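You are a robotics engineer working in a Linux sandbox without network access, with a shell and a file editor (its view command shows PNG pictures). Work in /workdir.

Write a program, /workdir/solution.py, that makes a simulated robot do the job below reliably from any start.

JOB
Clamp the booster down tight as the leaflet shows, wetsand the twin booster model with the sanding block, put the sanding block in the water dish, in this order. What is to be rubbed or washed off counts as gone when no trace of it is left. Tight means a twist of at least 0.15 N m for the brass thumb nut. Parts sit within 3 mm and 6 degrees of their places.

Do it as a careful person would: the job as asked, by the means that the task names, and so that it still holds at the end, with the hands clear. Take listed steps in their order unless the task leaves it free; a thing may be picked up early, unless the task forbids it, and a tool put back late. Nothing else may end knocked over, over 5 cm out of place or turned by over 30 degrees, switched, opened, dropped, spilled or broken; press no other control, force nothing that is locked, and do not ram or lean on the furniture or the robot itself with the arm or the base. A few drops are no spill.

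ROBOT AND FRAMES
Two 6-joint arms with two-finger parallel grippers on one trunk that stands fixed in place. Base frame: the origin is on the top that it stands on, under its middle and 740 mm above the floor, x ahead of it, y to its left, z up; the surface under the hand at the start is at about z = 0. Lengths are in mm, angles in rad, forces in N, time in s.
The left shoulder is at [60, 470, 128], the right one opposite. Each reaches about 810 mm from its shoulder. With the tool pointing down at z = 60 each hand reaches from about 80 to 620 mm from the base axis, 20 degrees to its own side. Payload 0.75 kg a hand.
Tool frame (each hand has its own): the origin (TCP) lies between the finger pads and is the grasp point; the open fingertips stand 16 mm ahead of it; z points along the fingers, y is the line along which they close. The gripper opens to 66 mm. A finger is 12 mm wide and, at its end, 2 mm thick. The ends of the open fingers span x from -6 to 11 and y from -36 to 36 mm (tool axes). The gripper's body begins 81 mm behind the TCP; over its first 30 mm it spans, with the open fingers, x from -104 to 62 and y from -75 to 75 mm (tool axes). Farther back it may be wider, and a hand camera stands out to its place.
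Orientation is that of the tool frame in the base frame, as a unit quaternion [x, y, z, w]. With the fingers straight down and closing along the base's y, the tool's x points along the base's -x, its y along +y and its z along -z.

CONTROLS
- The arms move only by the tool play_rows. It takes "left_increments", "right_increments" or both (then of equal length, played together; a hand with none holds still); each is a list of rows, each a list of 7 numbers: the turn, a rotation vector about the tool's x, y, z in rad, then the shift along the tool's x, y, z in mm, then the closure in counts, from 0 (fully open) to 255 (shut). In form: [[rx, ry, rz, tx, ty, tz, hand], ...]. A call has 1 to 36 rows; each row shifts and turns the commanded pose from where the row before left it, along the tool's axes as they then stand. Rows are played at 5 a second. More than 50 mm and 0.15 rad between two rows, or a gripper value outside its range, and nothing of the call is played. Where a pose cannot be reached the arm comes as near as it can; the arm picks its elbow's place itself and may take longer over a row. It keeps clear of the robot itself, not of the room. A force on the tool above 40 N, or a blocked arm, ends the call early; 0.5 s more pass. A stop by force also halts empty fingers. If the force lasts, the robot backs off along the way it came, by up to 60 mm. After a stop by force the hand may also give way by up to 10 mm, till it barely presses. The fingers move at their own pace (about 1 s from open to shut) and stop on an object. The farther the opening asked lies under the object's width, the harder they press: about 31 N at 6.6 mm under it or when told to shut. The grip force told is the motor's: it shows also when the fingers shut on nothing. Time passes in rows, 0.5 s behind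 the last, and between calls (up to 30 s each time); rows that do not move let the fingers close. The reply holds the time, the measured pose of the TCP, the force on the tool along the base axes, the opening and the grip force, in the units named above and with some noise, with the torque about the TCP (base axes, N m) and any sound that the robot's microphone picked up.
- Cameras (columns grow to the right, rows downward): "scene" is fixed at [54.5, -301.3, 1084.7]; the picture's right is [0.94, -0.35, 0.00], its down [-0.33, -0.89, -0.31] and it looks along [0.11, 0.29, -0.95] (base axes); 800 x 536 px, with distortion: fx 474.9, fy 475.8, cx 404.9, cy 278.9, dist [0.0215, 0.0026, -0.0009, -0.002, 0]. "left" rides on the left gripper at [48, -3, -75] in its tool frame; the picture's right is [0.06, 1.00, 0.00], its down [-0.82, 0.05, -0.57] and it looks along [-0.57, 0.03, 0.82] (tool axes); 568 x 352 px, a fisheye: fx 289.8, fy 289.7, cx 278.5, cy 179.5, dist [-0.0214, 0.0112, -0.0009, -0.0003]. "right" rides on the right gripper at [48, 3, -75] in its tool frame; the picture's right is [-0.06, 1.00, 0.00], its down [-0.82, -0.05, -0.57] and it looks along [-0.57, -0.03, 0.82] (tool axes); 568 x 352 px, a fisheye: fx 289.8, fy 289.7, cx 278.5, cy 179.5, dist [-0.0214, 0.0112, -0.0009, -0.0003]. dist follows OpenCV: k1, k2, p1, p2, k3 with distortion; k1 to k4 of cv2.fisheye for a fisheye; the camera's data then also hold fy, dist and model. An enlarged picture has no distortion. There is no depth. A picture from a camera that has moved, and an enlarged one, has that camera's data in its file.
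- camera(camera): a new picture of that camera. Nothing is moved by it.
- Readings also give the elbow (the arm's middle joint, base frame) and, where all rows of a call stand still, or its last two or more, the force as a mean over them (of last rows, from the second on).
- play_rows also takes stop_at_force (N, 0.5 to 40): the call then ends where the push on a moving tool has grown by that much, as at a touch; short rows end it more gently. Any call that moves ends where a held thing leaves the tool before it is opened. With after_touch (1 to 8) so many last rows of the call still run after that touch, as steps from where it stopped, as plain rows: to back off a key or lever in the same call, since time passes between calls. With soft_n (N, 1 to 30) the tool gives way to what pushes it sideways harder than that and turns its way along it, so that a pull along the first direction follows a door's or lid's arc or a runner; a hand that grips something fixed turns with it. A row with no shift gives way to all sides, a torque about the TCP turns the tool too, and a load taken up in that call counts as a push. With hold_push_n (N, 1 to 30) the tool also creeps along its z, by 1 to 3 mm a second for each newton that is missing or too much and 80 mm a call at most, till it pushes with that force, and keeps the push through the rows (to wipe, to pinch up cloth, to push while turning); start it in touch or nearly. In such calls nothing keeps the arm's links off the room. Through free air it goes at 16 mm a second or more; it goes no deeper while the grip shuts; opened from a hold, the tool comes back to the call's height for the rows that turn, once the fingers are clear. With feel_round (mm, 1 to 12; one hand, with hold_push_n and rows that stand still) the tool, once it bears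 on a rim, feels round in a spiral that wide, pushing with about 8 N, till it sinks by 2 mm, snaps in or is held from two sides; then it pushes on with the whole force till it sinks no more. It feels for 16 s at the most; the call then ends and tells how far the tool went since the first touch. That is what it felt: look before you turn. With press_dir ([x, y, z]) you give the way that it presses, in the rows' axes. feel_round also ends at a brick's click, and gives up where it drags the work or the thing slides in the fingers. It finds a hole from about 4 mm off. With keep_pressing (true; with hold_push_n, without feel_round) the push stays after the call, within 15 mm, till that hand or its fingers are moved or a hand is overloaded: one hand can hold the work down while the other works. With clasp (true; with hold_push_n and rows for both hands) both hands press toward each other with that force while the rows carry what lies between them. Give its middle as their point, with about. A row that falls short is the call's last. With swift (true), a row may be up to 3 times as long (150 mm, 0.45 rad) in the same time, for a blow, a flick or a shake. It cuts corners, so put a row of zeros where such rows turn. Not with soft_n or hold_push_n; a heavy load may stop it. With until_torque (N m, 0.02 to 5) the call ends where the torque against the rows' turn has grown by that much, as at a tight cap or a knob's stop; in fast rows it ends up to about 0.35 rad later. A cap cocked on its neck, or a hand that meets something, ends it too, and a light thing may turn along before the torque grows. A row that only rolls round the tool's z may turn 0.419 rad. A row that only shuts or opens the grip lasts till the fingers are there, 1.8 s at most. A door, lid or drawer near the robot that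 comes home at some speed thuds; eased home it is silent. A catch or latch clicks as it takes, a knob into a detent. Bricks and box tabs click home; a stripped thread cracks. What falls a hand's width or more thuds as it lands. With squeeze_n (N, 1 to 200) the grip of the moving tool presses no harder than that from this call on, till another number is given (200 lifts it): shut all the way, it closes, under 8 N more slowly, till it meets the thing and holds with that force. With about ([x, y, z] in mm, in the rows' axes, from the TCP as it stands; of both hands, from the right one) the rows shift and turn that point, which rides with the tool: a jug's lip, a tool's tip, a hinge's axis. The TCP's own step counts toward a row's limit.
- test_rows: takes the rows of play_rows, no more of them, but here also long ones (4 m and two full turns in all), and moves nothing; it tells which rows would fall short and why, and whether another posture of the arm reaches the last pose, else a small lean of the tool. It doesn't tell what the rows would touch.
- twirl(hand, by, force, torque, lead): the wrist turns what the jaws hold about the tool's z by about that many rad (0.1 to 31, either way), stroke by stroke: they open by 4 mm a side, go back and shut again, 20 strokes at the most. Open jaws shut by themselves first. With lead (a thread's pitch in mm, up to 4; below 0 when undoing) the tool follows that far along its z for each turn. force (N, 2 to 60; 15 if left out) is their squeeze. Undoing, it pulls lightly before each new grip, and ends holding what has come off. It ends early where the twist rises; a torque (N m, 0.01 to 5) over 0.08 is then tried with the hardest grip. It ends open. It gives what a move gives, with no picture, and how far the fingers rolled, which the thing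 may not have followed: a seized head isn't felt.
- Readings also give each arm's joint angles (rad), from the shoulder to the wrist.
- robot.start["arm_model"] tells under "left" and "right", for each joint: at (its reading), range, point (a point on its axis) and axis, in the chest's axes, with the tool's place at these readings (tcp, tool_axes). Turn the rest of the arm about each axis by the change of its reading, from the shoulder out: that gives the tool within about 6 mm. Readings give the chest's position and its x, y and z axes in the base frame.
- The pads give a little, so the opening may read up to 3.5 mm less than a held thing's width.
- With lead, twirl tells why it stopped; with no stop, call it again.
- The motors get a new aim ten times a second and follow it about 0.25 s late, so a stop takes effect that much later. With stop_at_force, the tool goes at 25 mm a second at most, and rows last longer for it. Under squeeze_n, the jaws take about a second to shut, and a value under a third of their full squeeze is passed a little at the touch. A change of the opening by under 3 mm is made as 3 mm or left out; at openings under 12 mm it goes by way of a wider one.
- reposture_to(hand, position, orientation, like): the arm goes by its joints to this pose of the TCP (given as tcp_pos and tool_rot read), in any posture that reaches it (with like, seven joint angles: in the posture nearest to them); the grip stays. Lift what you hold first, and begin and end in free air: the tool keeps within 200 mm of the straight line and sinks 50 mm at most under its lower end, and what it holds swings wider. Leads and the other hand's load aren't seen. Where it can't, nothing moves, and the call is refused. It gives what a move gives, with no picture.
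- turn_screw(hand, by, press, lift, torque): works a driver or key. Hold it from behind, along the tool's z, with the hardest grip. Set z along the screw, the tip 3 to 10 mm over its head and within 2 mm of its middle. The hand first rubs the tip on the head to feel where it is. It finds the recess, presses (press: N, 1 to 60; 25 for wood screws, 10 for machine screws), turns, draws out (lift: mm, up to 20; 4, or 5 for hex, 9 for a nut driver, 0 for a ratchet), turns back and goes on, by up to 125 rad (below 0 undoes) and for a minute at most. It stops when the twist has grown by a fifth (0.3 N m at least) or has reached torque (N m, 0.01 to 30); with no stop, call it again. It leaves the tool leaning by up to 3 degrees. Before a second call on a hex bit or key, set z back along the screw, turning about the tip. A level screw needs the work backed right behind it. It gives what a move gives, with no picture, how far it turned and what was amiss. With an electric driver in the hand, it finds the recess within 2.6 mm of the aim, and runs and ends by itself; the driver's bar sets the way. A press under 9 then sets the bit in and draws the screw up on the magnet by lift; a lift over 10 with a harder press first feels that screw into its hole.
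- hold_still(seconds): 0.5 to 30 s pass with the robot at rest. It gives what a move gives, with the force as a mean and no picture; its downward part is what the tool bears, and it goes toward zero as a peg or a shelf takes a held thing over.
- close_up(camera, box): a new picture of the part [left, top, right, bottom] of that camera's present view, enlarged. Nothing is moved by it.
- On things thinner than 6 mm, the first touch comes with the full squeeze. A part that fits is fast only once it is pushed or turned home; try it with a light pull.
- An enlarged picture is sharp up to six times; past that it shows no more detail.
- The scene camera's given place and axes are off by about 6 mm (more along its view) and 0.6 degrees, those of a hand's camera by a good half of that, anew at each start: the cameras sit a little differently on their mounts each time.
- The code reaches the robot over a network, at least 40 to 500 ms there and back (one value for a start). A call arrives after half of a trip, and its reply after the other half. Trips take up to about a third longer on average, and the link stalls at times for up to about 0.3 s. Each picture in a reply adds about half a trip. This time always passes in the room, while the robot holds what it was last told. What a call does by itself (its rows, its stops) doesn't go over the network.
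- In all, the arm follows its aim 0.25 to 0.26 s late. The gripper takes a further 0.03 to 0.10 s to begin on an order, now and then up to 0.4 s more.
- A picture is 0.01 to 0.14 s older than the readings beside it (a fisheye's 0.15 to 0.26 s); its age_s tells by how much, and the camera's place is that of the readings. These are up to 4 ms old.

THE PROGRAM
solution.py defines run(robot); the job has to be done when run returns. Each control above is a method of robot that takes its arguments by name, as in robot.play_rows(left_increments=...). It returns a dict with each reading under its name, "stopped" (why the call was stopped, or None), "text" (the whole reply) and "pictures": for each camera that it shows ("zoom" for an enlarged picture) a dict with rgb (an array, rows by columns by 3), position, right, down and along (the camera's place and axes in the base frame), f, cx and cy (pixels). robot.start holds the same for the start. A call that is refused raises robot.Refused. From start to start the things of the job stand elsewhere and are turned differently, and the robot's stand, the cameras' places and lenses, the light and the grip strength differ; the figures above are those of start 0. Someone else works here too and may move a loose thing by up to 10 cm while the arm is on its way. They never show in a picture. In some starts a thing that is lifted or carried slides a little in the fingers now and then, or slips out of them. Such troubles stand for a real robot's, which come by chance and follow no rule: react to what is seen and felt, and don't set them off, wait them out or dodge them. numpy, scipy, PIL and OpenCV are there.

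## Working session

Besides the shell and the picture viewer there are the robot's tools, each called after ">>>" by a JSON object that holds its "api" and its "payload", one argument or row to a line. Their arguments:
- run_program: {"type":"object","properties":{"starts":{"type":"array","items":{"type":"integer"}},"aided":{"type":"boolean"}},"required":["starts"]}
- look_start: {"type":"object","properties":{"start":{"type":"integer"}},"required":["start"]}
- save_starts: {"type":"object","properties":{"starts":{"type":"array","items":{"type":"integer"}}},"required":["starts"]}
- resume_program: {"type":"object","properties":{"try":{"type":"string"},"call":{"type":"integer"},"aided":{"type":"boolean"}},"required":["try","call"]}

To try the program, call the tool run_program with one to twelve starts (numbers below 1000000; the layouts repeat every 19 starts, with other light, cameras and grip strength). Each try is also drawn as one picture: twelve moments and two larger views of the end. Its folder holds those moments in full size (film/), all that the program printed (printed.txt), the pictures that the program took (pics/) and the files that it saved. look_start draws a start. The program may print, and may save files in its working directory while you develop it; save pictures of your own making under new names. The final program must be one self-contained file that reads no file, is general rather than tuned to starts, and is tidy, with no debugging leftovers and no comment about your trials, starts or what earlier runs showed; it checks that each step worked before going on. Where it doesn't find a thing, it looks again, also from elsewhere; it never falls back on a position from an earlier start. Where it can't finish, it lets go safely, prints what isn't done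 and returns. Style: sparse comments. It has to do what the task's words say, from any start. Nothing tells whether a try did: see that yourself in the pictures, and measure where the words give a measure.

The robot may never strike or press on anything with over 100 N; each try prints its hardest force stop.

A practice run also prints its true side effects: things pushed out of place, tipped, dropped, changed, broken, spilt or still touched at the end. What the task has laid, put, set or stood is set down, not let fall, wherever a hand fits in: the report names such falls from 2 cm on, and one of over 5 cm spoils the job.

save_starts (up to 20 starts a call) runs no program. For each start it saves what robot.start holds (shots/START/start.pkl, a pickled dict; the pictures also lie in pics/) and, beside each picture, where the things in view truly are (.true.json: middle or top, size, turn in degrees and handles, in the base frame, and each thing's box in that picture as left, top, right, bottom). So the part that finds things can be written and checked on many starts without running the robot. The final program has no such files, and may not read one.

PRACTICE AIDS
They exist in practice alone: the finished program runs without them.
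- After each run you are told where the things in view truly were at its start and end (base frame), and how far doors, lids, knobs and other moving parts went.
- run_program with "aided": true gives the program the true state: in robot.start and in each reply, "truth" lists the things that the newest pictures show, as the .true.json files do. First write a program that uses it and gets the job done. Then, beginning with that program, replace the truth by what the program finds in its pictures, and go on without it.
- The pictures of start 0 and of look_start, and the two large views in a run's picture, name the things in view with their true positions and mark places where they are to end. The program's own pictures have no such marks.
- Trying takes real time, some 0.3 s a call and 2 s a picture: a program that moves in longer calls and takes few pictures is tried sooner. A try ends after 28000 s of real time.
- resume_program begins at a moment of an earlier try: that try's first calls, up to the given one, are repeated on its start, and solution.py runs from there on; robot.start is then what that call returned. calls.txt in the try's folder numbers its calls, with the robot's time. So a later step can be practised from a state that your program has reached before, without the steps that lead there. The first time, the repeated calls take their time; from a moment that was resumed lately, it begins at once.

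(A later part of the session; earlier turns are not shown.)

```bash
cd /workdir && cat src/i_handling.py src/j_job.py
```

```text
# ---------------------------------------------------------------- taking, carrying and setting down

HALF_TURN = turn(EZ, np.pi)


class Handler(Cell):
    def reach_cost(self, hand, T, grasp, above):
        """What speaks against holding a thing at T and coming from so high above; inf if it cannot be done."""
        tool = T @ grasp.T
        slack = hand.chain.slack(moved(tool, above * EZ))
        return grasp.cost + max(30 - slack, 0) / 8 if slack > 7 and slope(-tool[:3, 2]) < 37 * DEG else np.inf

    def pose_cost(self, hand, thing, T, grasp, above, opening):
        tool, cost = T @ grasp.T, self.reach_cost(hand, T, grasp, above)
        joints = [hand.joints(moved(tool, h * EZ), 7, 0.1) for h in (0, above)] if cost < np.inf else [None]
        if any(q is None for q in joints) or np.abs(joints[0] - joints[1]).max() > 1.0:
            return np.inf
        if norm(np.linspace(hand.chain.shoulder, apply(tool, hand.chain.wrist), 30)[:, :2]).min() < 75:
            return np.inf
        room = min(self.world.clearance(moved(tool, h * EZ), opening, [thing]) for h in (0, 12))
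        return cost + max(9 - room, 0) / 2 + max(abs(joints[0][5]) - 2.4, 0) if room > 2 else np.inf

    def holds(self, thing, poses, above, straight=False):
        """All ways to hold the thing at each of the poses, as {(hand, grasp): cost}."""
        costs = {(hand, grasp): max(self.pose_cost(hand, thing, T, grasp, above, grasp.opening) for T in poses)
                 for hand in self.hands for grasp in GRASPS[thing.kind] if not (straight and grasp.pitch)}
        return {way: cost for way, cost in costs.items() if cost < np.inf}

    def spot_between(self, thing, givers, takers):
        """A free level place where one of the givers can set the thing down and one of the takers can take it."""
        turns = [0] if thing.kind == "nut" else range(0, 360, 15)
        spots = []
        for x, y, angle in itertools.product(range(100, 480, 20), range(-300, 301, 20), turns):
            T = pose((x, y, 0), rot(EZ * angle * DEG))
            T[2, 3] = self.world.ground(T[:3, 3])
            cost = sum(min(base + self.reach_cost(hand, T, grasp, 25) for (hand, grasp), base in ways[:12])
                       for ways in (givers, takers))
            if cost < np.inf:
                spots.append((cost + norm(T[:3, 3] - thing.T[:3, 3]) / 400, T))
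        for _, T in sorted(spots, key=lambda item: item[0]):
            if self.world.room_for(thing, T):
                best = [next(((hand, grasp) for (hand, grasp), _ in ways[:12]
                              if self.pose_cost(hand, thing, T, grasp, 25, grasp.opening + 6) < np.inf), None)
                        for ways in (givers, takers)]
                if all(best):
                    return (*best[0], T)
        raise Mishap(f"there is no place to hand the {thing.kind} over")

    def grip(self, hand, thing, grasp):
        """Shuts the fingers on the thing. False where it turns out to lie so that the grasp cannot be had."""
        self.use(hand).open(grasp.opening)
        for _ in range(3):
            self.travel(hand, hand.lifted(thing.T @ grasp.T, 55))
            change = self.observe(hand, thing)
            if norm(change[3:]) > 2 or self.pose_cost(hand, thing, thing.T, grasp, 20, grasp.opening) == np.inf:
                return False
            if norm(change[:3]) < 12:
                break
        hand.move(moved(thing.T @ grasp.T, 30 * EZ))
        if norm(self.observe(hand, thing)[3:]) > 2 or self.reach_cost(hand, thing.T, grasp, 0) == np.inf:
            return False
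        fingers = apply(thing.T @ grasp.T, hand_points(round(grasp.opening)))
        over_board = fingers[self.world.board.beside(fingers) < 8, 2].min(initial=np.inf) - BOARD_TOP
        goal = moved(thing.T @ grasp.T, max(2.5 - over_board, 0) * EZ)
        hand.move(moved(goal, 20 * EZ), 5)
        hand.settle(moved(goal, 20 * EZ), 1.0)
        if not hand.go_on(moved(goal, 2 * EZ), 4, stop_at_force=12):
            raise Mishap(f"the fingers met something beside the {thing.kind}")
        for _ in range(2):
            if hand.T[2, 3] > goal[2, 3] + 1.5:
                hand.go_on(moved(hand.T, (goal[2, 3] + 0.8 - hand.T[2, 3]) * EZ), 2)
        hand.shut()
        dbg('shut', hand.gap, hand.reply[hand.side + '_grip_force'], offset(hand.T, goal)[:3])  #dbg
        hand.grasp, hand.hold = grasp, inv(goal) @ thing.T
        return True

    def lift(self, hand, thing):
        hand.load = thing
        hand.move(moved(hand.T, 20 * EZ), 7)
        hand.move(hand.lifted(hand.T, 30))
        self.check_hold(hand)

    def pick(self, hand, thing, grasp):
        if not self.grip(hand, thing, grasp):
            return False
        self.lift(hand, thing)
        return True

    def height_over(self, hand, T):
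        return (inv(T) @ hand.T @ hand.hold)[2, 3]

    def release(self, hand, rise):
        here = hand.T
        if hand.load:
            hand.load.T, hand.load.doubt = here @ hand.hold, 4.0
        hand.open(hand.grasp.opening)
        hand.load = None
        dbg('opened', offset(hand.T, here)[:3])  #dbg
        hand.resync()
        dbg('resynced', offset(hand.T, here)[:3])  #dbg
        for height in (8, rise):
            hand.move(moved(here, height * EZ), 2 + height / 6)
            dbg('rose', offset(hand.T, moved(here, height * EZ))[:3])  #dbg

    def set_down(self, hand, T):
        hand.load.seat = None
        self.travel(hand, moved(T @ inv(hand.hold), 22 * EZ))
        with contextlib.suppress(Mishap):
            self.check_hold(hand)
        hand.move(moved(T @ inv(hand.hold), 6 * EZ), 5)
        hand.press(3, 10)
        dbg('set down, above by', self.height_over(hand, T))  #dbg
        self.release(hand, 22)

    def meeting(self, thing, givers):
        """One of the givers, the other hand's upright grasp, and a pose in mid-air where both can hold the thing."""
        pairs = []
        for ((giver, first), cost), second in itertools.product(givers, (g for g in GRASPS[thing.kind] if g.upright)):
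            room = hands_apart(first.T, first.opening, second.T, second.opening)
            if room > 3 and -0.75 < first.T[:3, 2] @ second.T[:3, 2]:
                pairs.append((cost + second.cost + max(14 - room, 0), giver, first, second))
        spots = np.array(list(itertools.product((260, 320), range(-120, 121, 60), (185,))))
        spots = spots[np.argsort(-self.world.plate.beside(spots))]
        for _, giver, first, second in sorted(pairs, key=lambda item: item[0]):
            up, out = unit(-first.T[:3, 2] - second.T[:3, 2]), giver.sign * unit(second.T[:3, 2] - first.T[:3, 2])
            for spot, angle in itertools.product(spots, (0, 20, -20)):
                T = pose(spot, rot(EZ * angle * DEG) @ [np.cross(out, up), out, up]) @ pose(-thing.shape.centre)
                ways = [(hand, T @ grasp.T @ shift(z=-back)) for back in (0, 100)
                        for hand, grasp in ((giver, first), (self.other(giver), second))]
                joints = [hand.joints(tool, 30, 0.3) for hand, tool in ways]
                if all(q is not None and abs(q[3]) < 1.6 for q in joints) and all(
                        self.world.clearance(tool, FULL_OPENING, [thing]) > 15 for _, tool in ways):
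                    dbg('meeting', thing.kind, giver.side, first.pitch, second.pitch, second.T[:3, 3], round(_, 1), spot, angle, np.array(joints).round(1).tolist())  #dbg
                    return giver, first, second, T
        raise Mishap(f"the hands cannot turn the {thing.kind} upright")

    def turn_upright(self, thing, givers):
        """One hand holds the thing up, the other takes it by its top and sets it down."""
        giver, first, second, T = self.meeting(thing, givers)
        if not self.pick(giver, thing, first):
            return
        taker = self.other(giver)
        taker.open(second.opening)
        self.travel(giver, T @ first.T)
        self.check_hold(giver)
        thing.doubt = 10.0
        self.travel(taker, thing.T @ second.T @ shift(z=-100))
        try:
            for back in (55, 32):
                taker.move(thing.T @ second.T @ shift(z=-back), 10)
                self.observe(taker, thing)
            for back in (16, 0):
                taker.move(thing.T @ second.T @ shift(z=-back), 3, stop_at_force=15)
                dbg('taker', offset(taker.T, thing.T @ second.T @ shift(z=-back)) * [1, 1, 1, 57, 57, 57])  #dbg
            taker.shut()
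            dbg('taken', taker.gap, taker.force, giver.gap, giver.force)  #dbg
            if abs(taker.gap - second.width) > 4.5:
                raise Mishap(f"the {thing.kind} was not handed over")
            giver.load, taker.load, taker.grasp, taker.hold = None, thing, second, inv(second.T)
        finally:
            hand, grasp = (taker, second) if giver.load else (giver, first)
            hand.open(grasp.opening)
            hand.move(hand.T @ shift(z=-100), 8)
            self.park(hand, 0)
        self.check_hold(taker)
        self.put_aside(taker)

    def preview(self, hand, T):
        """The empty hand finds the plate from where its load is going to hide it."""
        self.use(hand).open(FULL_OPENING)
        self.travel(hand, T)
        self.observe(hand, self.world.plate)

    def fetch(self, thing, targets, above):
        """Takes the thing so that it can go to all poses of one of the targets, handing it over if need be."""
        ends = [self.holds(thing, poses, above, thing.kind == "nut") for poses in targets]
        for _ in range(6):
            starts = self.holds(thing, [thing.T], 20)
            direct = [(starts[way] + cost, way, i) for i, end in enumerate(ends) for way, cost in end.items() if way in starts]
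            takers = sorted((item for end in ends for item in end.items()), key=lambda item: item[1])
            givers = sorted(starts.items(), key=lambda item: item[1])
            if not takers or not givers:
                break
            if direct:
                _, (hand, grasp), i = min(direct, key=lambda item: item[0])
                dbg('direct', thing.kind, hand.side, grasp.pitch, _)  #dbg
                if thing.kind == "booster":
                    self.preview(hand, moved(targets[i][0] @ grasp.T, above * EZ))
                if self.pick(hand, thing, grasp):
                    return hand, i
            elif thing.T[2, 2] < 0.7:
                self.turn_upright(thing, givers)
            else:
                hand, grasp, T = self.spot_between(thing, givers, takers)
                dbg('via', thing.kind, hand.side, grasp.pitch, fmt(T))  #dbg
                if self.pick(hand, thing, grasp):
                    self.set_down(hand, T)
        raise Mishap(f"no hand can bring the {thing.kind} to its place")

    def put_aside(self, hand):
        """Sets the load down at the nearest free place."""
        thing, grasp = hand.load, hand.grasp
        rest = next(T for T in RESTS[thing.kind] if slope(-(T @ grasp.T)[:3, 2]) < 35 * DEG)
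        spots = [pose((x, y, 0), rot(EZ * a * DEG)) @ rest
                 for x, y, a in itertools.product(range(110, 480, 25), range(-400, 401, 25), range(0, 360, 45))]
        here = hand.T @ hand.hold
        for T in sorted(spots, key=lambda T: norm(offset(T, here) * [1, 1, 0, 40, 40, 40])):
            T = moved(T, self.world.ground(T[:3, 3]) * EZ)
            free = self.world.room_for(thing, T)
            if free and self.pose_cost(hand, thing, T, grasp, 25, grasp.opening + 6) < grasp.cost + 2:
                return self.set_down(hand, T)
        raise Mishap(f"there is no place to put the {thing.kind} down")

    def free_hands(self):
        """Gets both hands empty and up into free air. A hand that is low over the plate may have shifted it."""
        for hand in self.hands:
            hand.send(hand.rows_to(hand.aim))
            for plate in self.world.all("plate"):
                if plate.beside(hand.T[:3, 3]) < 20 and hand.T[2, 3] < 135:
                    plate.doubt = max(plate.doubt, 35.0)
            if hand.load and hand.gap < hand.grasp.width - 9:
                hand.load.doubt, hand.load = LOST, None
            if not hand.load and hand.closure == 255:
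                hand.open(hand.gap + 12)
            hand.move(hand.chain.forward(self.raised(hand, hand.q) + hand.error), 8, free=False)
        for hand in self.hands:
            if hand.load:
                self.put_aside(hand)


# ---------------------------------------------------------------- the job

BAR_ENTRY = STUD_TIP - 12
SEATS = [("saddle", shift(x, 0, SADDLE_SEAT), PIN_TIP if x == 0 else STUD_TIP) for x in (0, -STUD_X, STUD_X)]
SEATS += [("booster", shift(z=BOOSTER_SEAT), 50.0)]
SEATS += [("bar", shift(x, 0, BAR_SEAT), BAR_ENTRY) for x in (-STUD_X, STUD_X)]
SEATS += [("nut", shift(x, 0, NUT_SEAT), STUD_TIP) for x in (-STUD_X, STUD_X)]
SEATED = {"saddle": (4.3, 4.3), "booster": (6, 7.5), "bar": (5, 7), "nut": (12.5, 13)}
ROLL = 2.4
TIGHT = 0.195
ROLLS_OUT = 0.17  # it takes at least this twist to roll the nut out of the pads
TWIST_PER_RAD = 0.1


def present_twist(nut):
    """The nut's last three twists, each carried on to its present turn, as a mean."""
    turned, twists = np.array([(0, 0)] * 3 + nut.twists)[-3:].T
    return np.mean(twists + TWIST_PER_RAD * np.minimum(nut.turned - turned, 0.6))


class Job(Handler):
    def sight(self, hand, seat):
        """Finds the plate and the load in one picture."""
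        plate = self.world.plate
        hand.load.T = hand.T @ hand.hold
        around = apply(plate.T @ shift(*seat[:2, 3]), list(itertools.product((-75, 75), (-60, 60), (PLATE_TOP,))))
        view = hand.look(np.vstack([around, hand.load.outline()]))
        self.check_hold(hand, view)
        self.observe(hand, plate, view)

    def over(self, hand, seat, height):
        """The tool pose that holds the load over its seat, its underside that high on the plate."""
        return self.world.plate.T @ shift(z=height - seat[2, 3]) @ seat @ inv(hand.hold)

    def line_up(self, hand, seat, entry):
        """Brings the load just over the place where it enters. If it slips from here on, it may fall into its seat."""
        if hand.load.kind == "booster":
            self.travel(hand, self.over(hand, seat, STUD_TIP + 12))
            hand.load.seat = seat
            self.check_hold(hand)
            hand.settle(self.over(hand, seat, STUD_TIP + 4), 0.8)
            if not hand.go_on(self.over(hand, seat, entry + 6), 5, stop_at_force=10):
                raise Mishap("the booster does not pass the studs")
        else:
            self.travel(hand, self.over(hand, seat, entry + 14))
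            hand.load.seat = seat
            self.sight(hand, seat)
            hand.move(self.over(hand, seat, entry + 6), 5)
            self.sight(hand, seat)
        hand.settle(self.over(hand, seat, entry + 3), 0.5)

    def press_home(self, hand, seat):
        """Presses the load down and, unless it is the brittle booster, feels for the way in if it stays high."""
        home, down, kind = self.world.plate.T @ seat, -self.world.plate.T[:3, 2], hand.load.kind
        force, feeling = (3, {}) if kind == "booster" else (5, {"feel_round": 4})
        for number, options in enumerate(({}, {}, feeling, {}, feeling)):
            hand.press(force, 0 if options else self.height_over(hand, home), down, **options)
            dbg('pressed', offset(hand.T @ hand.hold, home) * [1, 1, 1, 57, 57, 57])  #dbg
            if self.height_over(hand, home) < SEATED[kind][number > 1]:
                return
        raise Mishap(f"the {kind} does not go down to its seat")

    def look_at_seat(self, hand, thing, turns=(0,)):
        """The fit of the thing on or over its seat, and whether it is in its place."""
        plate = self.world.plate
        thing.T = plate.T @ thing.seat
        view = hand.look(thing.outline(6 if len(turns) == 1 else 30))
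        view.blockers = self.blockers(view, thing) + [(plate.shape, plate.T, 0.5)]
        starts = [thing.T @ shift(x, y, z) for x, y in ((0, 0), (2, 0), (-2, 0), (0, 2), (0, -2)) for z in (0, 6)]
        fit = best_fit(view, thing.shape, starts, belief((2, 2, 3), 1), thing.T)
        if len(turns) > 1 and fit.score < 0.6:
            starts = [thing.T @ shift(z=z) @ turn(EZ, a * DEG) for a in turns for z in (0, 7, 14)]
            askew = best_fit(view, thing.shape, sweep(view, thing.shape, starts, 5) or [thing.T], belief(3, 6))
            fit = askew if askew.score > fit.score else fit
        miss = offset(inv(plate.T) @ fit.T, thing.seat)
        dbg_fit(view, thing, fit, 'seat', miss * [1, 1, 1, 57, 57, 57])  #dbg
        if thing.kind == "nut":
            return fit, norm(miss[:2]) < 5 and fit.score > 0.35
        down = miss[2] < SEATED[thing.kind][1] + 1.5 and norm(miss[3:]) < 6 * DEG
        return fit, norm(miss[:2]) < 5 and down and fit.score > 0.45

    def inspect(self, thing, hand=None):
        """The best of several looks at the thing on its seat, from other sides till one shows it in its place."""
        looks = [self.look_at_seat(hand, thing)] if hand else []
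        point = (self.world.plate.T @ thing.seat)[:3, 3]
        hand = hand or self.hands[int(point[1] < 0)]
        for goal in self.viewpoints(hand, point, 3):
            if looks and looks[-1][1]:
                break
            self.travel(self.use(hand), goal)
            with contextlib.suppress(Mishap):
                self.observe(hand, self.world.plate)
            looks.append(self.look_at_seat(hand, thing, range(-90, 90, 5)))
        return max(looks, key=lambda look: look[0].score + look[1])

    def sits(self, thing, hand=None):
        """Whether the thing is in its place. If it is not, it counts as loose."""
        fit, good = self.inspect(thing, hand)
        if not good:
            thing.seat, thing.T = None, fit.T
            if fit.score < 0.55:
                raise Mishap(f"the {thing.kind} is not in its place")
        return good

    def regrip(self, hand, nut, rolled):
        """Opens, rolls the wrist back, and shuts again on the nut's axis with the fingertips clear of the bar."""
        hand.open(50)
        hand.resync()
        hand.move(moved(hand.T, 9 * EZ), 4)
        hand.roll(rolled - hand.rolled)
        nut.doubt = 5.0
        with contextlib.suppress(Mishap):
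            self.observe(hand, nut)
        up = self.world.plate.T[:3, 2]
        hand.settle(pose(nut.centre + 14 * up, rot(np.cross(up, hand.T[:3, 2])) @ hand.T[:3, :3]), 0.8)
        hand.shut()
        hand.gripped_at = hand.T
        dbg('regrip', (inv(hand.T) @ nut.T)[:3, 3], 'over seat', (inv(self.world.plate.T @ nut.seat) @ nut.T)[:3, 3], hand.force)  #dbg

    def stroke_nut(self, hand, nut, angle, **options):
        """Rolls the wrist by up to that angle, after taking a new grip if it is near its end."""
        way = np.sign(angle)
        if way * hand.rolled > ROLL - 0.3:
            self.regrip(hand, nut, -way * ROLL)
        if abs(hand.gap - hand.grasp.width) > 3:
            raise Mishap("the nut is not between the fingers")
        if nut.turned < 4 and way > 0:
            options.update(hand.pressing(2, -EZ))
        before = hand.rolled
        done = hand.roll(way * min(abs(angle), ROLL - way * before), **options)
        nut.turned += hand.rolled - before
        dbg('nut', round(nut.turned, 1), 'at', hand.T[:3, 3], 'f', hand.force, 'twist %.2f' % hand.twist(), hand.gap)  #dbg
        return done

    def unscrew(self, hand, nut):
        while nut.turned > -2 and self.stroke_nut(hand, nut, -2 * ROLL):
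            pass

    def tighten(self, hand, nut):
        """Turns the nut down in ever smaller steps; backs it off if it jams early, and grips anew if it rolls out."""
        idle, last = [0.04], nut.turned + 64
        self.regrip(hand, nut, -ROLL)
        for _ in range(70):
            snug = max((twist for _, twist in nut.twists[-3:]), default=0) > 0.085
            step = 0.3 if snug else np.clip(34 - nut.turned, 1, 2 * ROLL)
            stopped = not self.stroke_nut(hand, nut, step, until_torque=0.3) and "torque" in (hand.reply["stopped"] or "")
            if nut.turned > 27:
                twist, rolled_out = hand.twist() - np.median(idle), norm(offset(hand.T, hand.gripped_at)[:2]) > 3.5
                nut.twists.append((nut.turned, max(twist, ROLLS_OUT) if rolled_out else twist))
                dbg('twist', round(present_twist(nut), 3), 'rolls out' * int(rolled_out))  #dbg
                nut.tight = stopped or present_twist(nut) > TIGHT
                if nut.tight:
                    return
                if rolled_out:
                    self.regrip(hand, nut, -ROLL)
            elif stopped or hand.twist() > TIGHT + 0.08:
                self.unscrew(hand, nut)
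            else:
                idle.append(hand.twist())
            if nut.turned > last:
                break
        raise Mishap("the nut does not get tight")

    def bring(self, kind, seat, entry):
        """Puts the nearest loose thing of the kind on the seat, and gives it and the hand that still grips it."""
        loose = [thing for thing in self.world.all(kind) if thing.seat is None]
        thing = min(loose, key=lambda thing: norm(thing.centre - self.world.plate.centre))
        seats = [seat, seat @ HALF_TURN]
        hand, i = self.fetch(thing, [[self.world.plate.T @ s] for s in seats], STUD_TIP + 14 - seat[2, 3])
        self.line_up(hand, seats[i], entry)
        self.press_home(hand, seats[i])
        return thing, hand

    def grip_again(self, nut):
        nut.T, nut.doubt = self.world.plate.T @ shift(z=3) @ nut.seat, 8.0
        ways = self.holds(nut, [nut.T], 20, straight=True)
        hand, grasp = min(ways, key=ways.get, default=(None, None))
        if not hand or not self.grip(hand, nut, grasp):
            raise Mishap("no hand reaches the nut on its stud")
        return hand

    def take_off(self, nut):
        hand = self.grip_again(nut)
        self.regrip(hand, nut, ROLL)
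        self.unscrew(hand, nut)
        self.regrip(hand, nut, 0)
        nut.seat, nut.turned, nut.twists, nut.tight = None, 0.0, [], False
        hand.hold = inv(hand.grasp.T)
        self.lift(hand, nut)
        self.put_aside(hand)

    def on_seat(self, kind, seat):
        """What an earlier step or attempt has brought to that place."""
        return next((t for t in self.world.all(kind) if t.seat is not None and norm(offset(t.seat, seat)[:2]) < 1), None)

    def fit(self, kind, seat, entry):
        thing = self.on_seat(kind, seat)
        if thing and self.sits(thing):
            return
        for _ in range(3):
            thing, hand = self.bring(kind, seat, entry)
            self.release(hand, 45)
            if self.sits(thing, hand):
                return
        raise Mishap(f"the {kind} does not stay in its place")

    def fasten(self, kind, seat, entry):
        """Screws a nut tight. If the bar under it has turned along, both come off again."""
        nut, hand = self.on_seat(kind, seat), None
        if not self.on_seat("bar", seat):
            if nut:
                self.take_off(nut)
            self.fit("bar", shift(seat[0, 3], 0, BAR_SEAT), BAR_ENTRY)
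            nut = None
        if not (nut and nut.tight):
            if nut and (nut.turned > 4 or self.sits(nut)):
                hand = self.grip_again(nut)
            else:
                nut, hand = self.bring(kind, seat, entry)
                nut.T, hand.load = hand.T @ hand.hold, None
            self.tighten(hand, nut)
            self.release(hand, 45)
            self.world.plate.doubt = 10.0
            self.observe(hand, self.world.plate)
        bar = self.on_seat("bar", seat)
        fit, good = self.inspect(bar, hand)
        if not good and fit.score > 0.55 and abs(wrap(heading(inv(self.world.plate.T) @ fit.T), np.pi)) > 5 * DEG:
            bar.seat, bar.T = None, fit.T
            raise Mishap("the bar has turned along with the nut")
```

```bash
cd /workdir && cat src/h_cell.py src/d_search.py
```

```text
# ---------------------------------------------------------------- moving about and looking

LOST = 110.0


class Cell:
    """Both hands in the world that they know."""

    def __init__(self, robot):
        self.robot, self.world = robot, World()
        self.hands = [Hand(robot, "left"), Hand(robot, "right")]
        self.scene_lens, self.scene_shift = View(robot.start["pictures"]["scene"]), np.zeros(3)
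        self.side_view = self.scene_lens.T[2, 2] > -0.82
        self.calibrated = False

    def raised(self, hand, q):
        """The joint readings next to q that keep the hand and its load over all things and off the camera pole."""
        T = hand.chain.forward(q + hand.error)
        points = hand_points(round(hand.gap))
        if hand.load:
            points = np.vstack([points, apply(hand.hold, hand.load.shape.points)])
        points = apply(T, points)
        lift = max((self.world.ceiling(points) - points[:, 2]).max(), 0)
        pushes = np.arange(0, 150, 5)[:, None] * unit(T[:3, 3] * [1, 1, 0])
        push = next((push for push in pushes if norm((points + push)[:, :2]).min() > 45), pushes[-1])
        if not lift and not push.any():
            return q
        higher = hand.joints(hand.lifted(moved(T, push), lift), 1, 0)
        if higher is None or np.abs(higher - q).max() > 1.0:
            return q + np.array([0, -1, 0, 0, 0, 0]) * lift / norm(T[:2, 3] - hand.chain.shoulder[:2])
        return higher

    def travel(self, hand, goal):
        """Up, across and down to the goal."""
        end = hand.joints(goal)
        if end is None:
            raise Mishap(f"the {hand.side} arm does not reach there")
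        way = offset(goal, hand.T)
        if norm(way[:3]) < 30 and np.abs(end - hand.q).max() < 0.4:
            return hand.move(goal)
        hand.move(hand.chain.forward(self.raised(hand, hand.q) + hand.error), 25)
        hand.resync()
        if max(abs(hand.q[0]), abs(end[0])) > 110 * DEG:
            self.swing(hand, hand.joints(self.folded(hand, 65)))
        self.swing(hand, self.raised(hand, end))
        hand.move(goal, 20)

    def swing(self, hand, top):
        for count in range(1, 120):
            ends = [hand.chain.forward(q) for q in np.linspace(hand.q, top, count + 1)[[0, 1, -2, -1]]]
            steps = np.array([offset(*ends[:2]), offset(*ends[2:])])
            if norm(steps[:, :3]).max() < 28 and norm(steps[:, 3:]).max() < 0.12:
                break
        if not hand.follow([self.raised(hand, q) for q in np.linspace(hand.q, top, count + 1)[1:]]):
            raise Mishap(f"the {hand.side} arm was stopped on its way")

    def folded(self, hand, degrees, reach=220, height=198):
        """The arm folded in, and swung inward by so many degrees."""
        R = rot(-hand.sign * degrees * DEG * EZ)
        return pose(hand.chain.shoulder * [1, 1, 0] + R @ (reach, 0, height), R @ DOWN)

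    def park(self, hand, *where):
        if norm(offset(self.folded(hand, *where), hand.T)[:3]) > 30:
            self.travel(hand, self.folded(hand, *where))

    def other(self, hand):
        return self.hands[hand is self.hands[0]]

    def use(self, hand):
        """Gets the other hand out of this one's way."""
        if self.other(hand).T[0, 3] > -50:
            self.park(self.other(hand), 0)
        return hand

    def scene_close_up(self, low, high):
        view = enlarged(self.robot, "scene", low, high)
        view.T = moved(view.T, self.scene_shift)
        return view

    def scene_views(self):
        """For a camera at the side, the elbows are least in the way with the arms stretched ahead."""
        for where in [(0, 450)] if self.side_view else [(135,), (0,)]:
            for hand in self.hands:
                self.park(hand, *where)
            yield mosaic(self.scene_lens, self.scene_close_up)

    def hand_views(self):
        """Each hand looks out over the top from several sides, and once back toward its shoulder."""
        for where, spin in (((50, 130, 300), 0), ((45, 460, 260), 160), ((10, 130, 300), 0), ((85, 130, 300), 0)):
            for hand in self.hands:
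                self.use(hand).open(FULL_OPENING)
                self.travel(hand, self.folded(hand, *where) @ turn(EZ, hand.sign * spin * DEG))
                yield mosaic(hand.lens_at(hand.T), hand.close_up)

    def search(self, kinds, views):
        """Goes through the views till all things of these kinds are found. Faint or far ones count only at the end."""
        world, unsure = self.world, []
        for view in views:
            world.board = world.board or find_board(view)
            for kind in filter(world.missing, kinds if world.board else []):
                for thing, score in find_all(view, world, kind, world.missing(kind)):
                    if score > 0.6 and thing.doubt < 20:
                        world.things.append(thing)
                    else:
                        unsure.append((score, thing))
            dbg('survey', len(unsure), [(t.kind, t.centre.round().tolist(), round(float(t.T[2, 2]), 2)) for t in world.things])  #dbg
            if not world.missing(*kinds):
                return True
        for _, thing in sorted(unsure, key=lambda item: -item[0]):
            apart = all(other.beside(thing.centre) > thing.doubt / 2 for other in world.all(thing.kind))
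            if apart and world.missing(thing.kind):
                world.things.append(thing)
        return not world.missing(*kinds)

    def find_plate(self):
        """Looks at the plate till a view confirms its place."""
        plate = self.world.plate
        hand = self.use(self.hands[int(plate.centre[1] < 0)])
        hand.open(FULL_OPENING)
        for goal in self.viewpoints(hand, plate.centre, 3):
            self.travel(hand, goal)
            with contextlib.suppress(Mishap):
                if norm(self.observe(hand, plate)[:2]) < 4:
                    return

    def survey(self, afresh, close):
        """Finds what is lost or, afresh, all loose things; if close, then first with the hands' cameras."""
        plate = self.world.plate
        if plate.doubt > 20 or afresh:
            self.find_plate()
        self.world.things = [thing for thing in self.world.things
                             if thing is plate or thing.seat is not None or not (afresh or thing.doubt == LOST)]
        views = [self.scene_views(), self.hand_views()][::-1 if close or self.side_view else 1]
        if self.world.missing() and not self.search(COUNTS, itertools.chain(*views)):
            raise Mishap("not all things are found")

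    def held(self, thing):
        return any(hand.load is thing for hand in self.hands)

    def blockers(self, view, thing, skip=()):
        near = [other for other in self.world.things if other not in (thing, *skip) and other.kind != "plate"
                and other.doubt < 6 and norm(other.centre - thing.centre) < 200]
        fingers = [(finger_shape(round(hand.gap)), thing.T @ inv(hand.hold) @ FINGERS, 1.5)
                   for hand in self.hands if hand.load is thing]
        return view.blockers[:1] + fingers + [(other.shape, other.T, 1.0) for other in near]

    def find(self, view, thing):
        parts = [part for part in self.world.things
                 if thing.kind == "plate" and part.seat is not None and not self.held(part)]
        view.blockers = self.blockers(view, thing, parts)
        loose = thing.seat is None and thing.kind != "plate" and not self.held(thing)
        fit = locate_loaded(view, thing, parts) if parts else locate(view, thing, self.world.board if loose else None)
        if thing.kind == "booster":
            fit.T = by_seams(view, fit.T)
        dbg_fit(view, thing, fit)  #dbg
        return fit

    def observe(self, hand, thing, view=None):
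        """Finds the thing with the hand's camera, and tells how far it is from where it was thought to be."""
        view = view or hand.look(thing.outline(thing.doubt))
        fit, before = self.find(view, thing), thing.T
        unmoved = thing.kind == "plate" and norm(offset(fit.T, before)[:2]) < 3
        if fit.score < (0.33 if unmoved else 0.42) or fit.sight < 0.04:
            thing.doubt = LOST
            raise Mishap(f"the {thing.kind} is not where it was seen")
        self.world.put(thing, fit.T, 3.0)
        ground = self.world.ground(thing.outline(3))
        if thing.kind in GRASPS and np.ptp(ground) == 0 and level(thing)[2, 3] < ground[0] + 8:
            if slope(lying(thing)[:3, :3] @ thing.T[2, :3]) > 5 * DEG:
                flat = laid_flat(view, thing, ground[0])
                again = best_fit(view, thing.shape, [flat], belief((10, 10, 1.5), (0.5, 0.5, 6)), flat)
                thing.T = again.T if again.score > fit.score - 0.15 else fit.T
            if slope(lying(thing)[:3, :3] @ thing.T[2, :3]) < 5 * DEG:
                thing.T = laid_flat(view, thing, np.clip(level(thing)[2, 3], ground[0], ground[0] + 1.5))
        return offset(thing.T, before)

    def check_hold(self, hand, view=None):
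        """Finds how the load sits between the fingers."""
        thing = hand.load
        thing.T = hand.T @ hand.hold
        if abs(hand.gap - hand.grasp.width) > 4.5:
            raise Mishap(f"the {thing.kind} is not in the fingers")
        view = view or hand.look(thing.outline(4))
        view.blockers = view.blockers[:1]
        axes, guess = view.tool[:3, :3], view.tool @ hand.hold
        prior = belief((4, 0.6, 4), (4 if thing.kind == "booster" else 0.7, 6, 0.7), axes)
        starts = [nudged(guess, np.r_[axes @ (x, 0, z), 0, 0, 0]) for x, z in ((0, 0), (3, 0), (-3, 0), (0, 3), (0, -3))]
        fit = best_fit(view, thing.shape, starts, prior, view.tool @ inv(hand.grasp.T))
        if thing.kind == "booster":
            fit.T = by_seams(view, fit.T, ways=[1])
        dbg_fit(view, thing, fit, 'hold', offset(inv(view.tool) @ fit.T, inv(hand.grasp.T)) * [1, 1, 1, 57, 57, 57])  #dbg
        if fit.score < 0.4:
            raise Mishap(f"the {thing.kind} sits askew in the fingers")
        hand.hold, thing.T = inv(view.tool) @ fit.T, fit.T

    def viewpoints(self, hand, point, count):
        """Poses from which the hand's camera sees the point, as unlike each other as can be."""
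        found = []
        for bearing, back, height, aside in itertools.product(range(0, 360, 30), range(30, 400, 70), (145, 210), (-20, 20)):
            R = rot(EZ * bearing * DEG)
            T = pose(point * [1, 1, 0] + R @ (-back, 0, height), R @ rot(EZ * aside * DEG) @ DOWN)
            q = hand.joints(T, 20, 0.2)
            if q is not None and self.world.clearance(T, FULL_OPENING) >= 20:
                found.append((back + height, np.r_[T[:3, 3], 70 * q[5]], T))
        nearest = min(item[0] for item in found)
        found = sorted((item for item in found if item[0] <= nearest + 150), key=lambda item: item[0])
        chosen = found[:1]
        while len(chosen) < count:
            chosen.append(max(found, key=lambda item: min(norm(item[1] - other[1]) for other in chosen)))
        return [item[2] for item in chosen[:1] + sorted(chosen[1:], key=lambda item: item[1][3])]

    def calibrate(self, hand, sightings):
        """Looks at the plate and the fingertips from several sides, and finds the arm's and the camera's errors."""
        plate, tips = self.world.plate, []
        for goal in self.viewpoints(hand, plate.centre, 5):
            self.travel(hand, goal)
            plate.doubt = 14.0 if tips else LOST if self.side_view and not sightings else 34.0
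            ends = apply(hand.T @ FINGERS, [(-8, -42, 20), (12, 42, -5)])
            view = hand.look(np.vstack([plate.outline(plate.doubt / 2), ends]))
            fit = self.find(view, plate)
            if fit.score < 0.5 or fit.sight < 0.3:
                continue
            sightings.append((hand, view.q, inv(view.T) @ fit.T, fit.info))
            view.T, view.blockers = MOUNTS[hand.side], []
            starts = [shift(*spot) for spot in itertools.product((-3, 1, 5, 9), (-6, -3, 0, 3, 6), (-6, 0, 6))]
            tips.append(best_fit(view, finger_shape(round(hand.gap), 30), starts, belief(4, 0.05)).T[:3, 3])
            hand.tips = np.median(tips, axis=0)
            self.adjust(sightings)
        dbg('tips', np.array(tips).round(1).tolist())  #dbg
        if len(tips) < 3:
            raise Mishap(f"the {hand.side} camera does not find the plate")

    def get_bearings(self):
        """Finds the plate, calibrates both arms on it, and by that the scene camera."""
        world, sightings = self.world, []
        world.things, world.board = [], None
        from_afar = self.search(["plate"], self.scene_views())
        if not from_afar and not self.search(["plate"], self.hand_views()):
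            raise Mishap("the plate is not found")
        seen = world.plate.centre
        for hand in self.hands[::-1]:
            self.calibrate(self.use(hand), sightings)
        self.scene_shift = (world.plate.centre - seen) * [1, 1, 0] * from_afar
        world.plate.rest, world.board.T = world.plate.T, moved(world.board.T, self.scene_shift)
        self.calibrated = True

    def adjust(self, sightings):
        """The joint errors, camera turns and plate pose that agree best with all sightings."""
        hands = [hand for hand in self.hands if any(hand is item[0] for item in sightings)]
        plate = self.world.plate
        level = pose((*plate.T[:2, 3], BOARD_TOP), rot(EZ * heading(plate.T)))
        spread = np.r_[15, 15, 1, np.array([0.5, 0.5, 3] + [0.7, 0.5, 0.5, 2, 2, 4, 0.4, 0.4, 0.4] * len(hands)) * DEG]
        noise = np.linalg.inv(belief(0.5, 0.2))
        weights = [np.linalg.cholesky(np.linalg.inv(np.linalg.inv(item[3]) + noise)).T for item in sightings]

        def misses(x):
            for hand, own in zip(hands, (x * spread)[6:].reshape(-1, 9)):
                hand.error = own[:6]
                hand.mount = FINGERS @ pose(R=rot(own[6:])) @ pose(-hand.tips) @ MOUNTS[hand.side]
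            plate.T = nudged(level, (x * spread)[:6])
            return np.concatenate([x] + [W @ offset(hand.chain.forward(q + hand.error) @ hand.mount @ seen, plate.T)
                                         for (hand, q, seen, _), W in zip(sightings, weights)])

        best = least_squares(misses, np.zeros(len(spread)), loss="soft_l1", f_scale=2, max_nfev=15).x
        misses(best)
        plate.doubt = 3.0
        dbg('adjust', hands[-1].error / DEG, 'plate', fmt(plate.T), 'rms', misses(best)[len(spread):].std().round(2))  #dbg


def edge_maps(rgb, gains, zoom):
    """How clear an edge of each of eight directions lies at or next to each pixel of the resized picture."""
    small = cv2.resize(rgb, None, fx=zoom, fy=zoom, interpolation=cv2.INTER_AREA if zoom < 1 else cv2.INTER_LINEAR)
    tone = tones(cv2.GaussianBlur(small.astype(np.float32), (0, 0), 0.7)) * gains
    gx, gy = (cv2.Sobel(tone, cv2.CV_32F, *d, ksize=3, scale=0.25) for d in ((1, 0), (0, 1)))
    xx, xy, yy = (gx * gx).sum(2), (gx * gy).sum(2), (gy * gy).sum(2)
    angles = np.arange(8, dtype=np.float32) * np.pi / 8
    steps = [np.sqrt(np.abs(c * c * xx + 2 * c * s * xy + s * s * yy)) for c, s in zip(np.cos(angles), np.sin(angles))]
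    maps = []
    for k in range(8):
        strength = np.maximum(steps[k] - steps[k - 4] - 0.012, 0) ** 2
        maps.append(cv2.GaussianBlur(strength / (strength + 0.07 ** 2), (0, 0), 0.6))
    return np.pad(maps, ((0, 0), (1, 1), (1, 1)))


def edge_ways(across):
    return np.round(np.arctan2(across[:, 1], across[:, 0]) * 8 / np.pi).astype(int) % 8


def sweep(view, shape, starts, mm, keep=4):
    """The best matches among level shifts of the poses in starts, by up to mm."""
    step = max(1.3, mm / 24)
    zoom = min(1.5 / (step * view.scale(starts[0][:3, 3])), 1.0)
    line = np.arange(-(mm // step), mm // step + 1) * step
    shifts = np.stack(np.meshgrid(line, line, 0.0), -1).reshape(-1, 3)
    corners = shifts[[0, len(line) - 1, -len(line), -1], None]
    span = view.pixels(np.vstack([apply(T, shape.points) for T in starts]) + corners).reshape(-1, 2)
    low = np.clip(span.min(0) - 12, 0, view.size - 24).astype(int)
    high = np.clip(span.max(0) + 12, low + 24, view.size).astype(int)
    maps = edge_maps(view.rgb[low[1]:high[1], low[0]:high[0]], shape.gains, zoom)
    found, count = [], enough(view, shape, starts[0], 150)
    for T in starts:
        P, tangent, weight = edge_points(view, shape, T, count)
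        if len(P) < 12:
            continue
        way = edge_ways(edge_frames(view, T, P, tangent)[2])
        uv = np.round((view.pixels(apply(T, P) + shifts[:, None]) - low + 0.5) * zoom + 0.5).astype(int)
        uv = np.clip(uv, 0, np.array(maps.shape[:0:-1]) - 1)
        score = (maps[way, uv[..., 1], uv[..., 0]] @ weight / weight.sum()).reshape(len(line), -1)
        peaks = np.flatnonzero(score == ndimage.maximum_filter(score, 5))
        found += [(score.flat[i], moved(T, shifts[i])) for i in peaks[np.argsort(-score.flat[peaks])[:keep]]]
    return [T for _, T in sorted(found, key=lambda item: -item[0])[:keep]]


def turned(T, degrees, step=3.0):
    """T turned about the vertical in steps, by up to so many degrees either way."""
    count = int(np.ceil(degrees / step))
    return [nudged(T, np.r_[0, 0, 0, 0, 0, k * step * DEG]) for k in sorted(range(-count, count + 1), key=abs)]


def best_fit(view, shape, starts, prior, anchor=None, shakes=4):
    """The best edge fit from the starts, and from poses scattered round the leader."""
    px = view.scale(starts[0][:3, 3])
    reaches = [int(np.clip(mm * px, least, 22)) for mm, least in ((4, 6), (2, 4), (1, 3), (0.6, 3))]
    fits = [(fit_edges(view, shape, T, prior, reaches, anchor), T) for T in starts]
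    best, start = max(fits, key=lambda item: item[0].score)
    noise = np.random.default_rng(0)
    spread = np.minimum(np.sqrt(np.diag(np.linalg.inv(prior))), [1.5, 1.5, 2.5, 0.06, 0.06, 0.03])
    for _ in range(shakes):
        fit = fit_edges(view, shape, nudged(best.T, noise.normal(0, spread)), prior, reaches[1:],
                        start if anchor is None else anchor)
        best = max(best, fit, key=lambda item: item.score)
    return best


def overhead(views, low=(0, -590), high=(600, 510), px=1.5):
    """Pictures taken from one place, joined as if the camera had looked straight down on the top."""
    eye = views[0].T[:3, 3]
    xs, ys = np.arange(low[0] + 1.5 / px, high[0], 4 / px), np.arange(high[1] - 1.5 / px, low[1], -4 / px)
    ground = np.stack([*np.meshgrid(xs, ys), np.zeros((len(ys), len(xs)))], -1)
    rgb, depth = np.zeros((4 * len(ys), 4 * len(xs), 3), np.uint8), np.zeros((4 * len(ys), 4 * len(xs)), np.float32)
    for view in views:
        uv = cv2.resize(view.pixels(ground).astype(np.float32), None, fx=4, fy=4)
        margin = np.minimum(uv, view.size.astype(np.float32) - 1 - uv).min(-1)
        rgb[margin > depth] = sample(view.rgb, uv)[margin > depth]
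        depth = np.maximum(depth, margin)
    rgb[depth == 0] = rgb[depth > 0].mean(0)
    return View(dict(rgb=rgb, position=eye, right=EX, down=-EY, along=-EZ, f=px * eye[2],
                     cx=(eye[0] - low[0]) * px, cy=(high[1] - eye[1]) * px))


def mosaic(lens, close_up):
    """What a camera sees of the top, joined from enlarged parts of its view."""
    grid = np.stack(np.meshgrid(np.arange(20, 561, 20), np.arange(-540, 461, 20), 10.0), -1).reshape(-1, 3)
    grid = grid[lens.inside(lens.pixels(grid)) & ~lens.hidden(grid)]
    uv, tile = lens.pixels(grid), lens.size * lens.scale(grid.mean(0)) / 1.7
    corner = (uv.min(0) + uv.max(0) - np.ceil(np.ptp(uv, axis=0) / tile) * tile) / 2
    return overhead([close_up(corner + cell * tile - 4, corner + (cell + 1) * tile + 4)
                     for cell in np.unique((uv - corner) // tile, axis=0)])


def scan(view, shape, starts, step, bonus, keep):
    """The best matches anywhere in an overhead view, among level shifts of the poses in starts."""
    zoom = view.T[2, 3] / (view.f[0] * step)
    maps, border = edge_maps(view.rgb, shape.gains, zoom)[:, 1:-1, 1:-1], int(norm(shape.hi - shape.lo) / step) + 20
    rows, columns = maps.shape[1:]
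    maps = np.pad(maps, ((0, 0), (border, border), (border, border)))
    cell = int(view.T[2, 3] * (0.1 + 0.03 * step) / step)
    score, choice = np.zeros((rows, columns), np.float32), np.zeros((rows, columns), int)

    def place(row, column):
        return view.under((np.array([column, row]) + 0.5) / zoom - 0.5, 0.0)

    for r, c in itertools.product(range(0, rows, cell), range(0, columns, cell)):
        best, chosen = score[r:r + cell, c:c + cell], choice[r:r + cell, c:c + cell]
        h, w = best.shape
        windows = np.lib.stride_tricks.sliding_window_view(maps, (h, w), (1, 2))
        for i, start in enumerate(starts):
            T = moved(start, place(r + h // 2, c + w // 2))
            P, tangent, weight = edge_points(view, shape, T, 100, cut=False)
            uv, _, across = edge_frames(view, T, P, tangent)
            u, v = np.round((uv + 0.5) * zoom - 0.5).astype(int).T + border - [[w // 2], [h // 2]]
            seen = windows[edge_ways(across), v.clip(0, windows.shape[1] - 1), u.clip(0, windows.shape[2] - 1)]
            ways = (tangent[:, :2].T ** 2 * weight).astype(np.float32)
            here = np.sqrt(np.tensordot(ways / ways.sum(1, keepdims=True), seen, 1).prod(0))
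            chosen[here > best], best[here > best] = i, here[here > best]
    score += cv2.resize(bonus, (columns, rows))
    peaks = np.argwhere(score == ndimage.maximum_filter(score, int(min(shape.hi - shape.lo) / step) * 2 + 1))
    return [moved(starts[choice[r, c]], place(r, c)) for r, c in sorted(peaks, key=lambda p: -score[p[0], p[1]])[:keep]]
```

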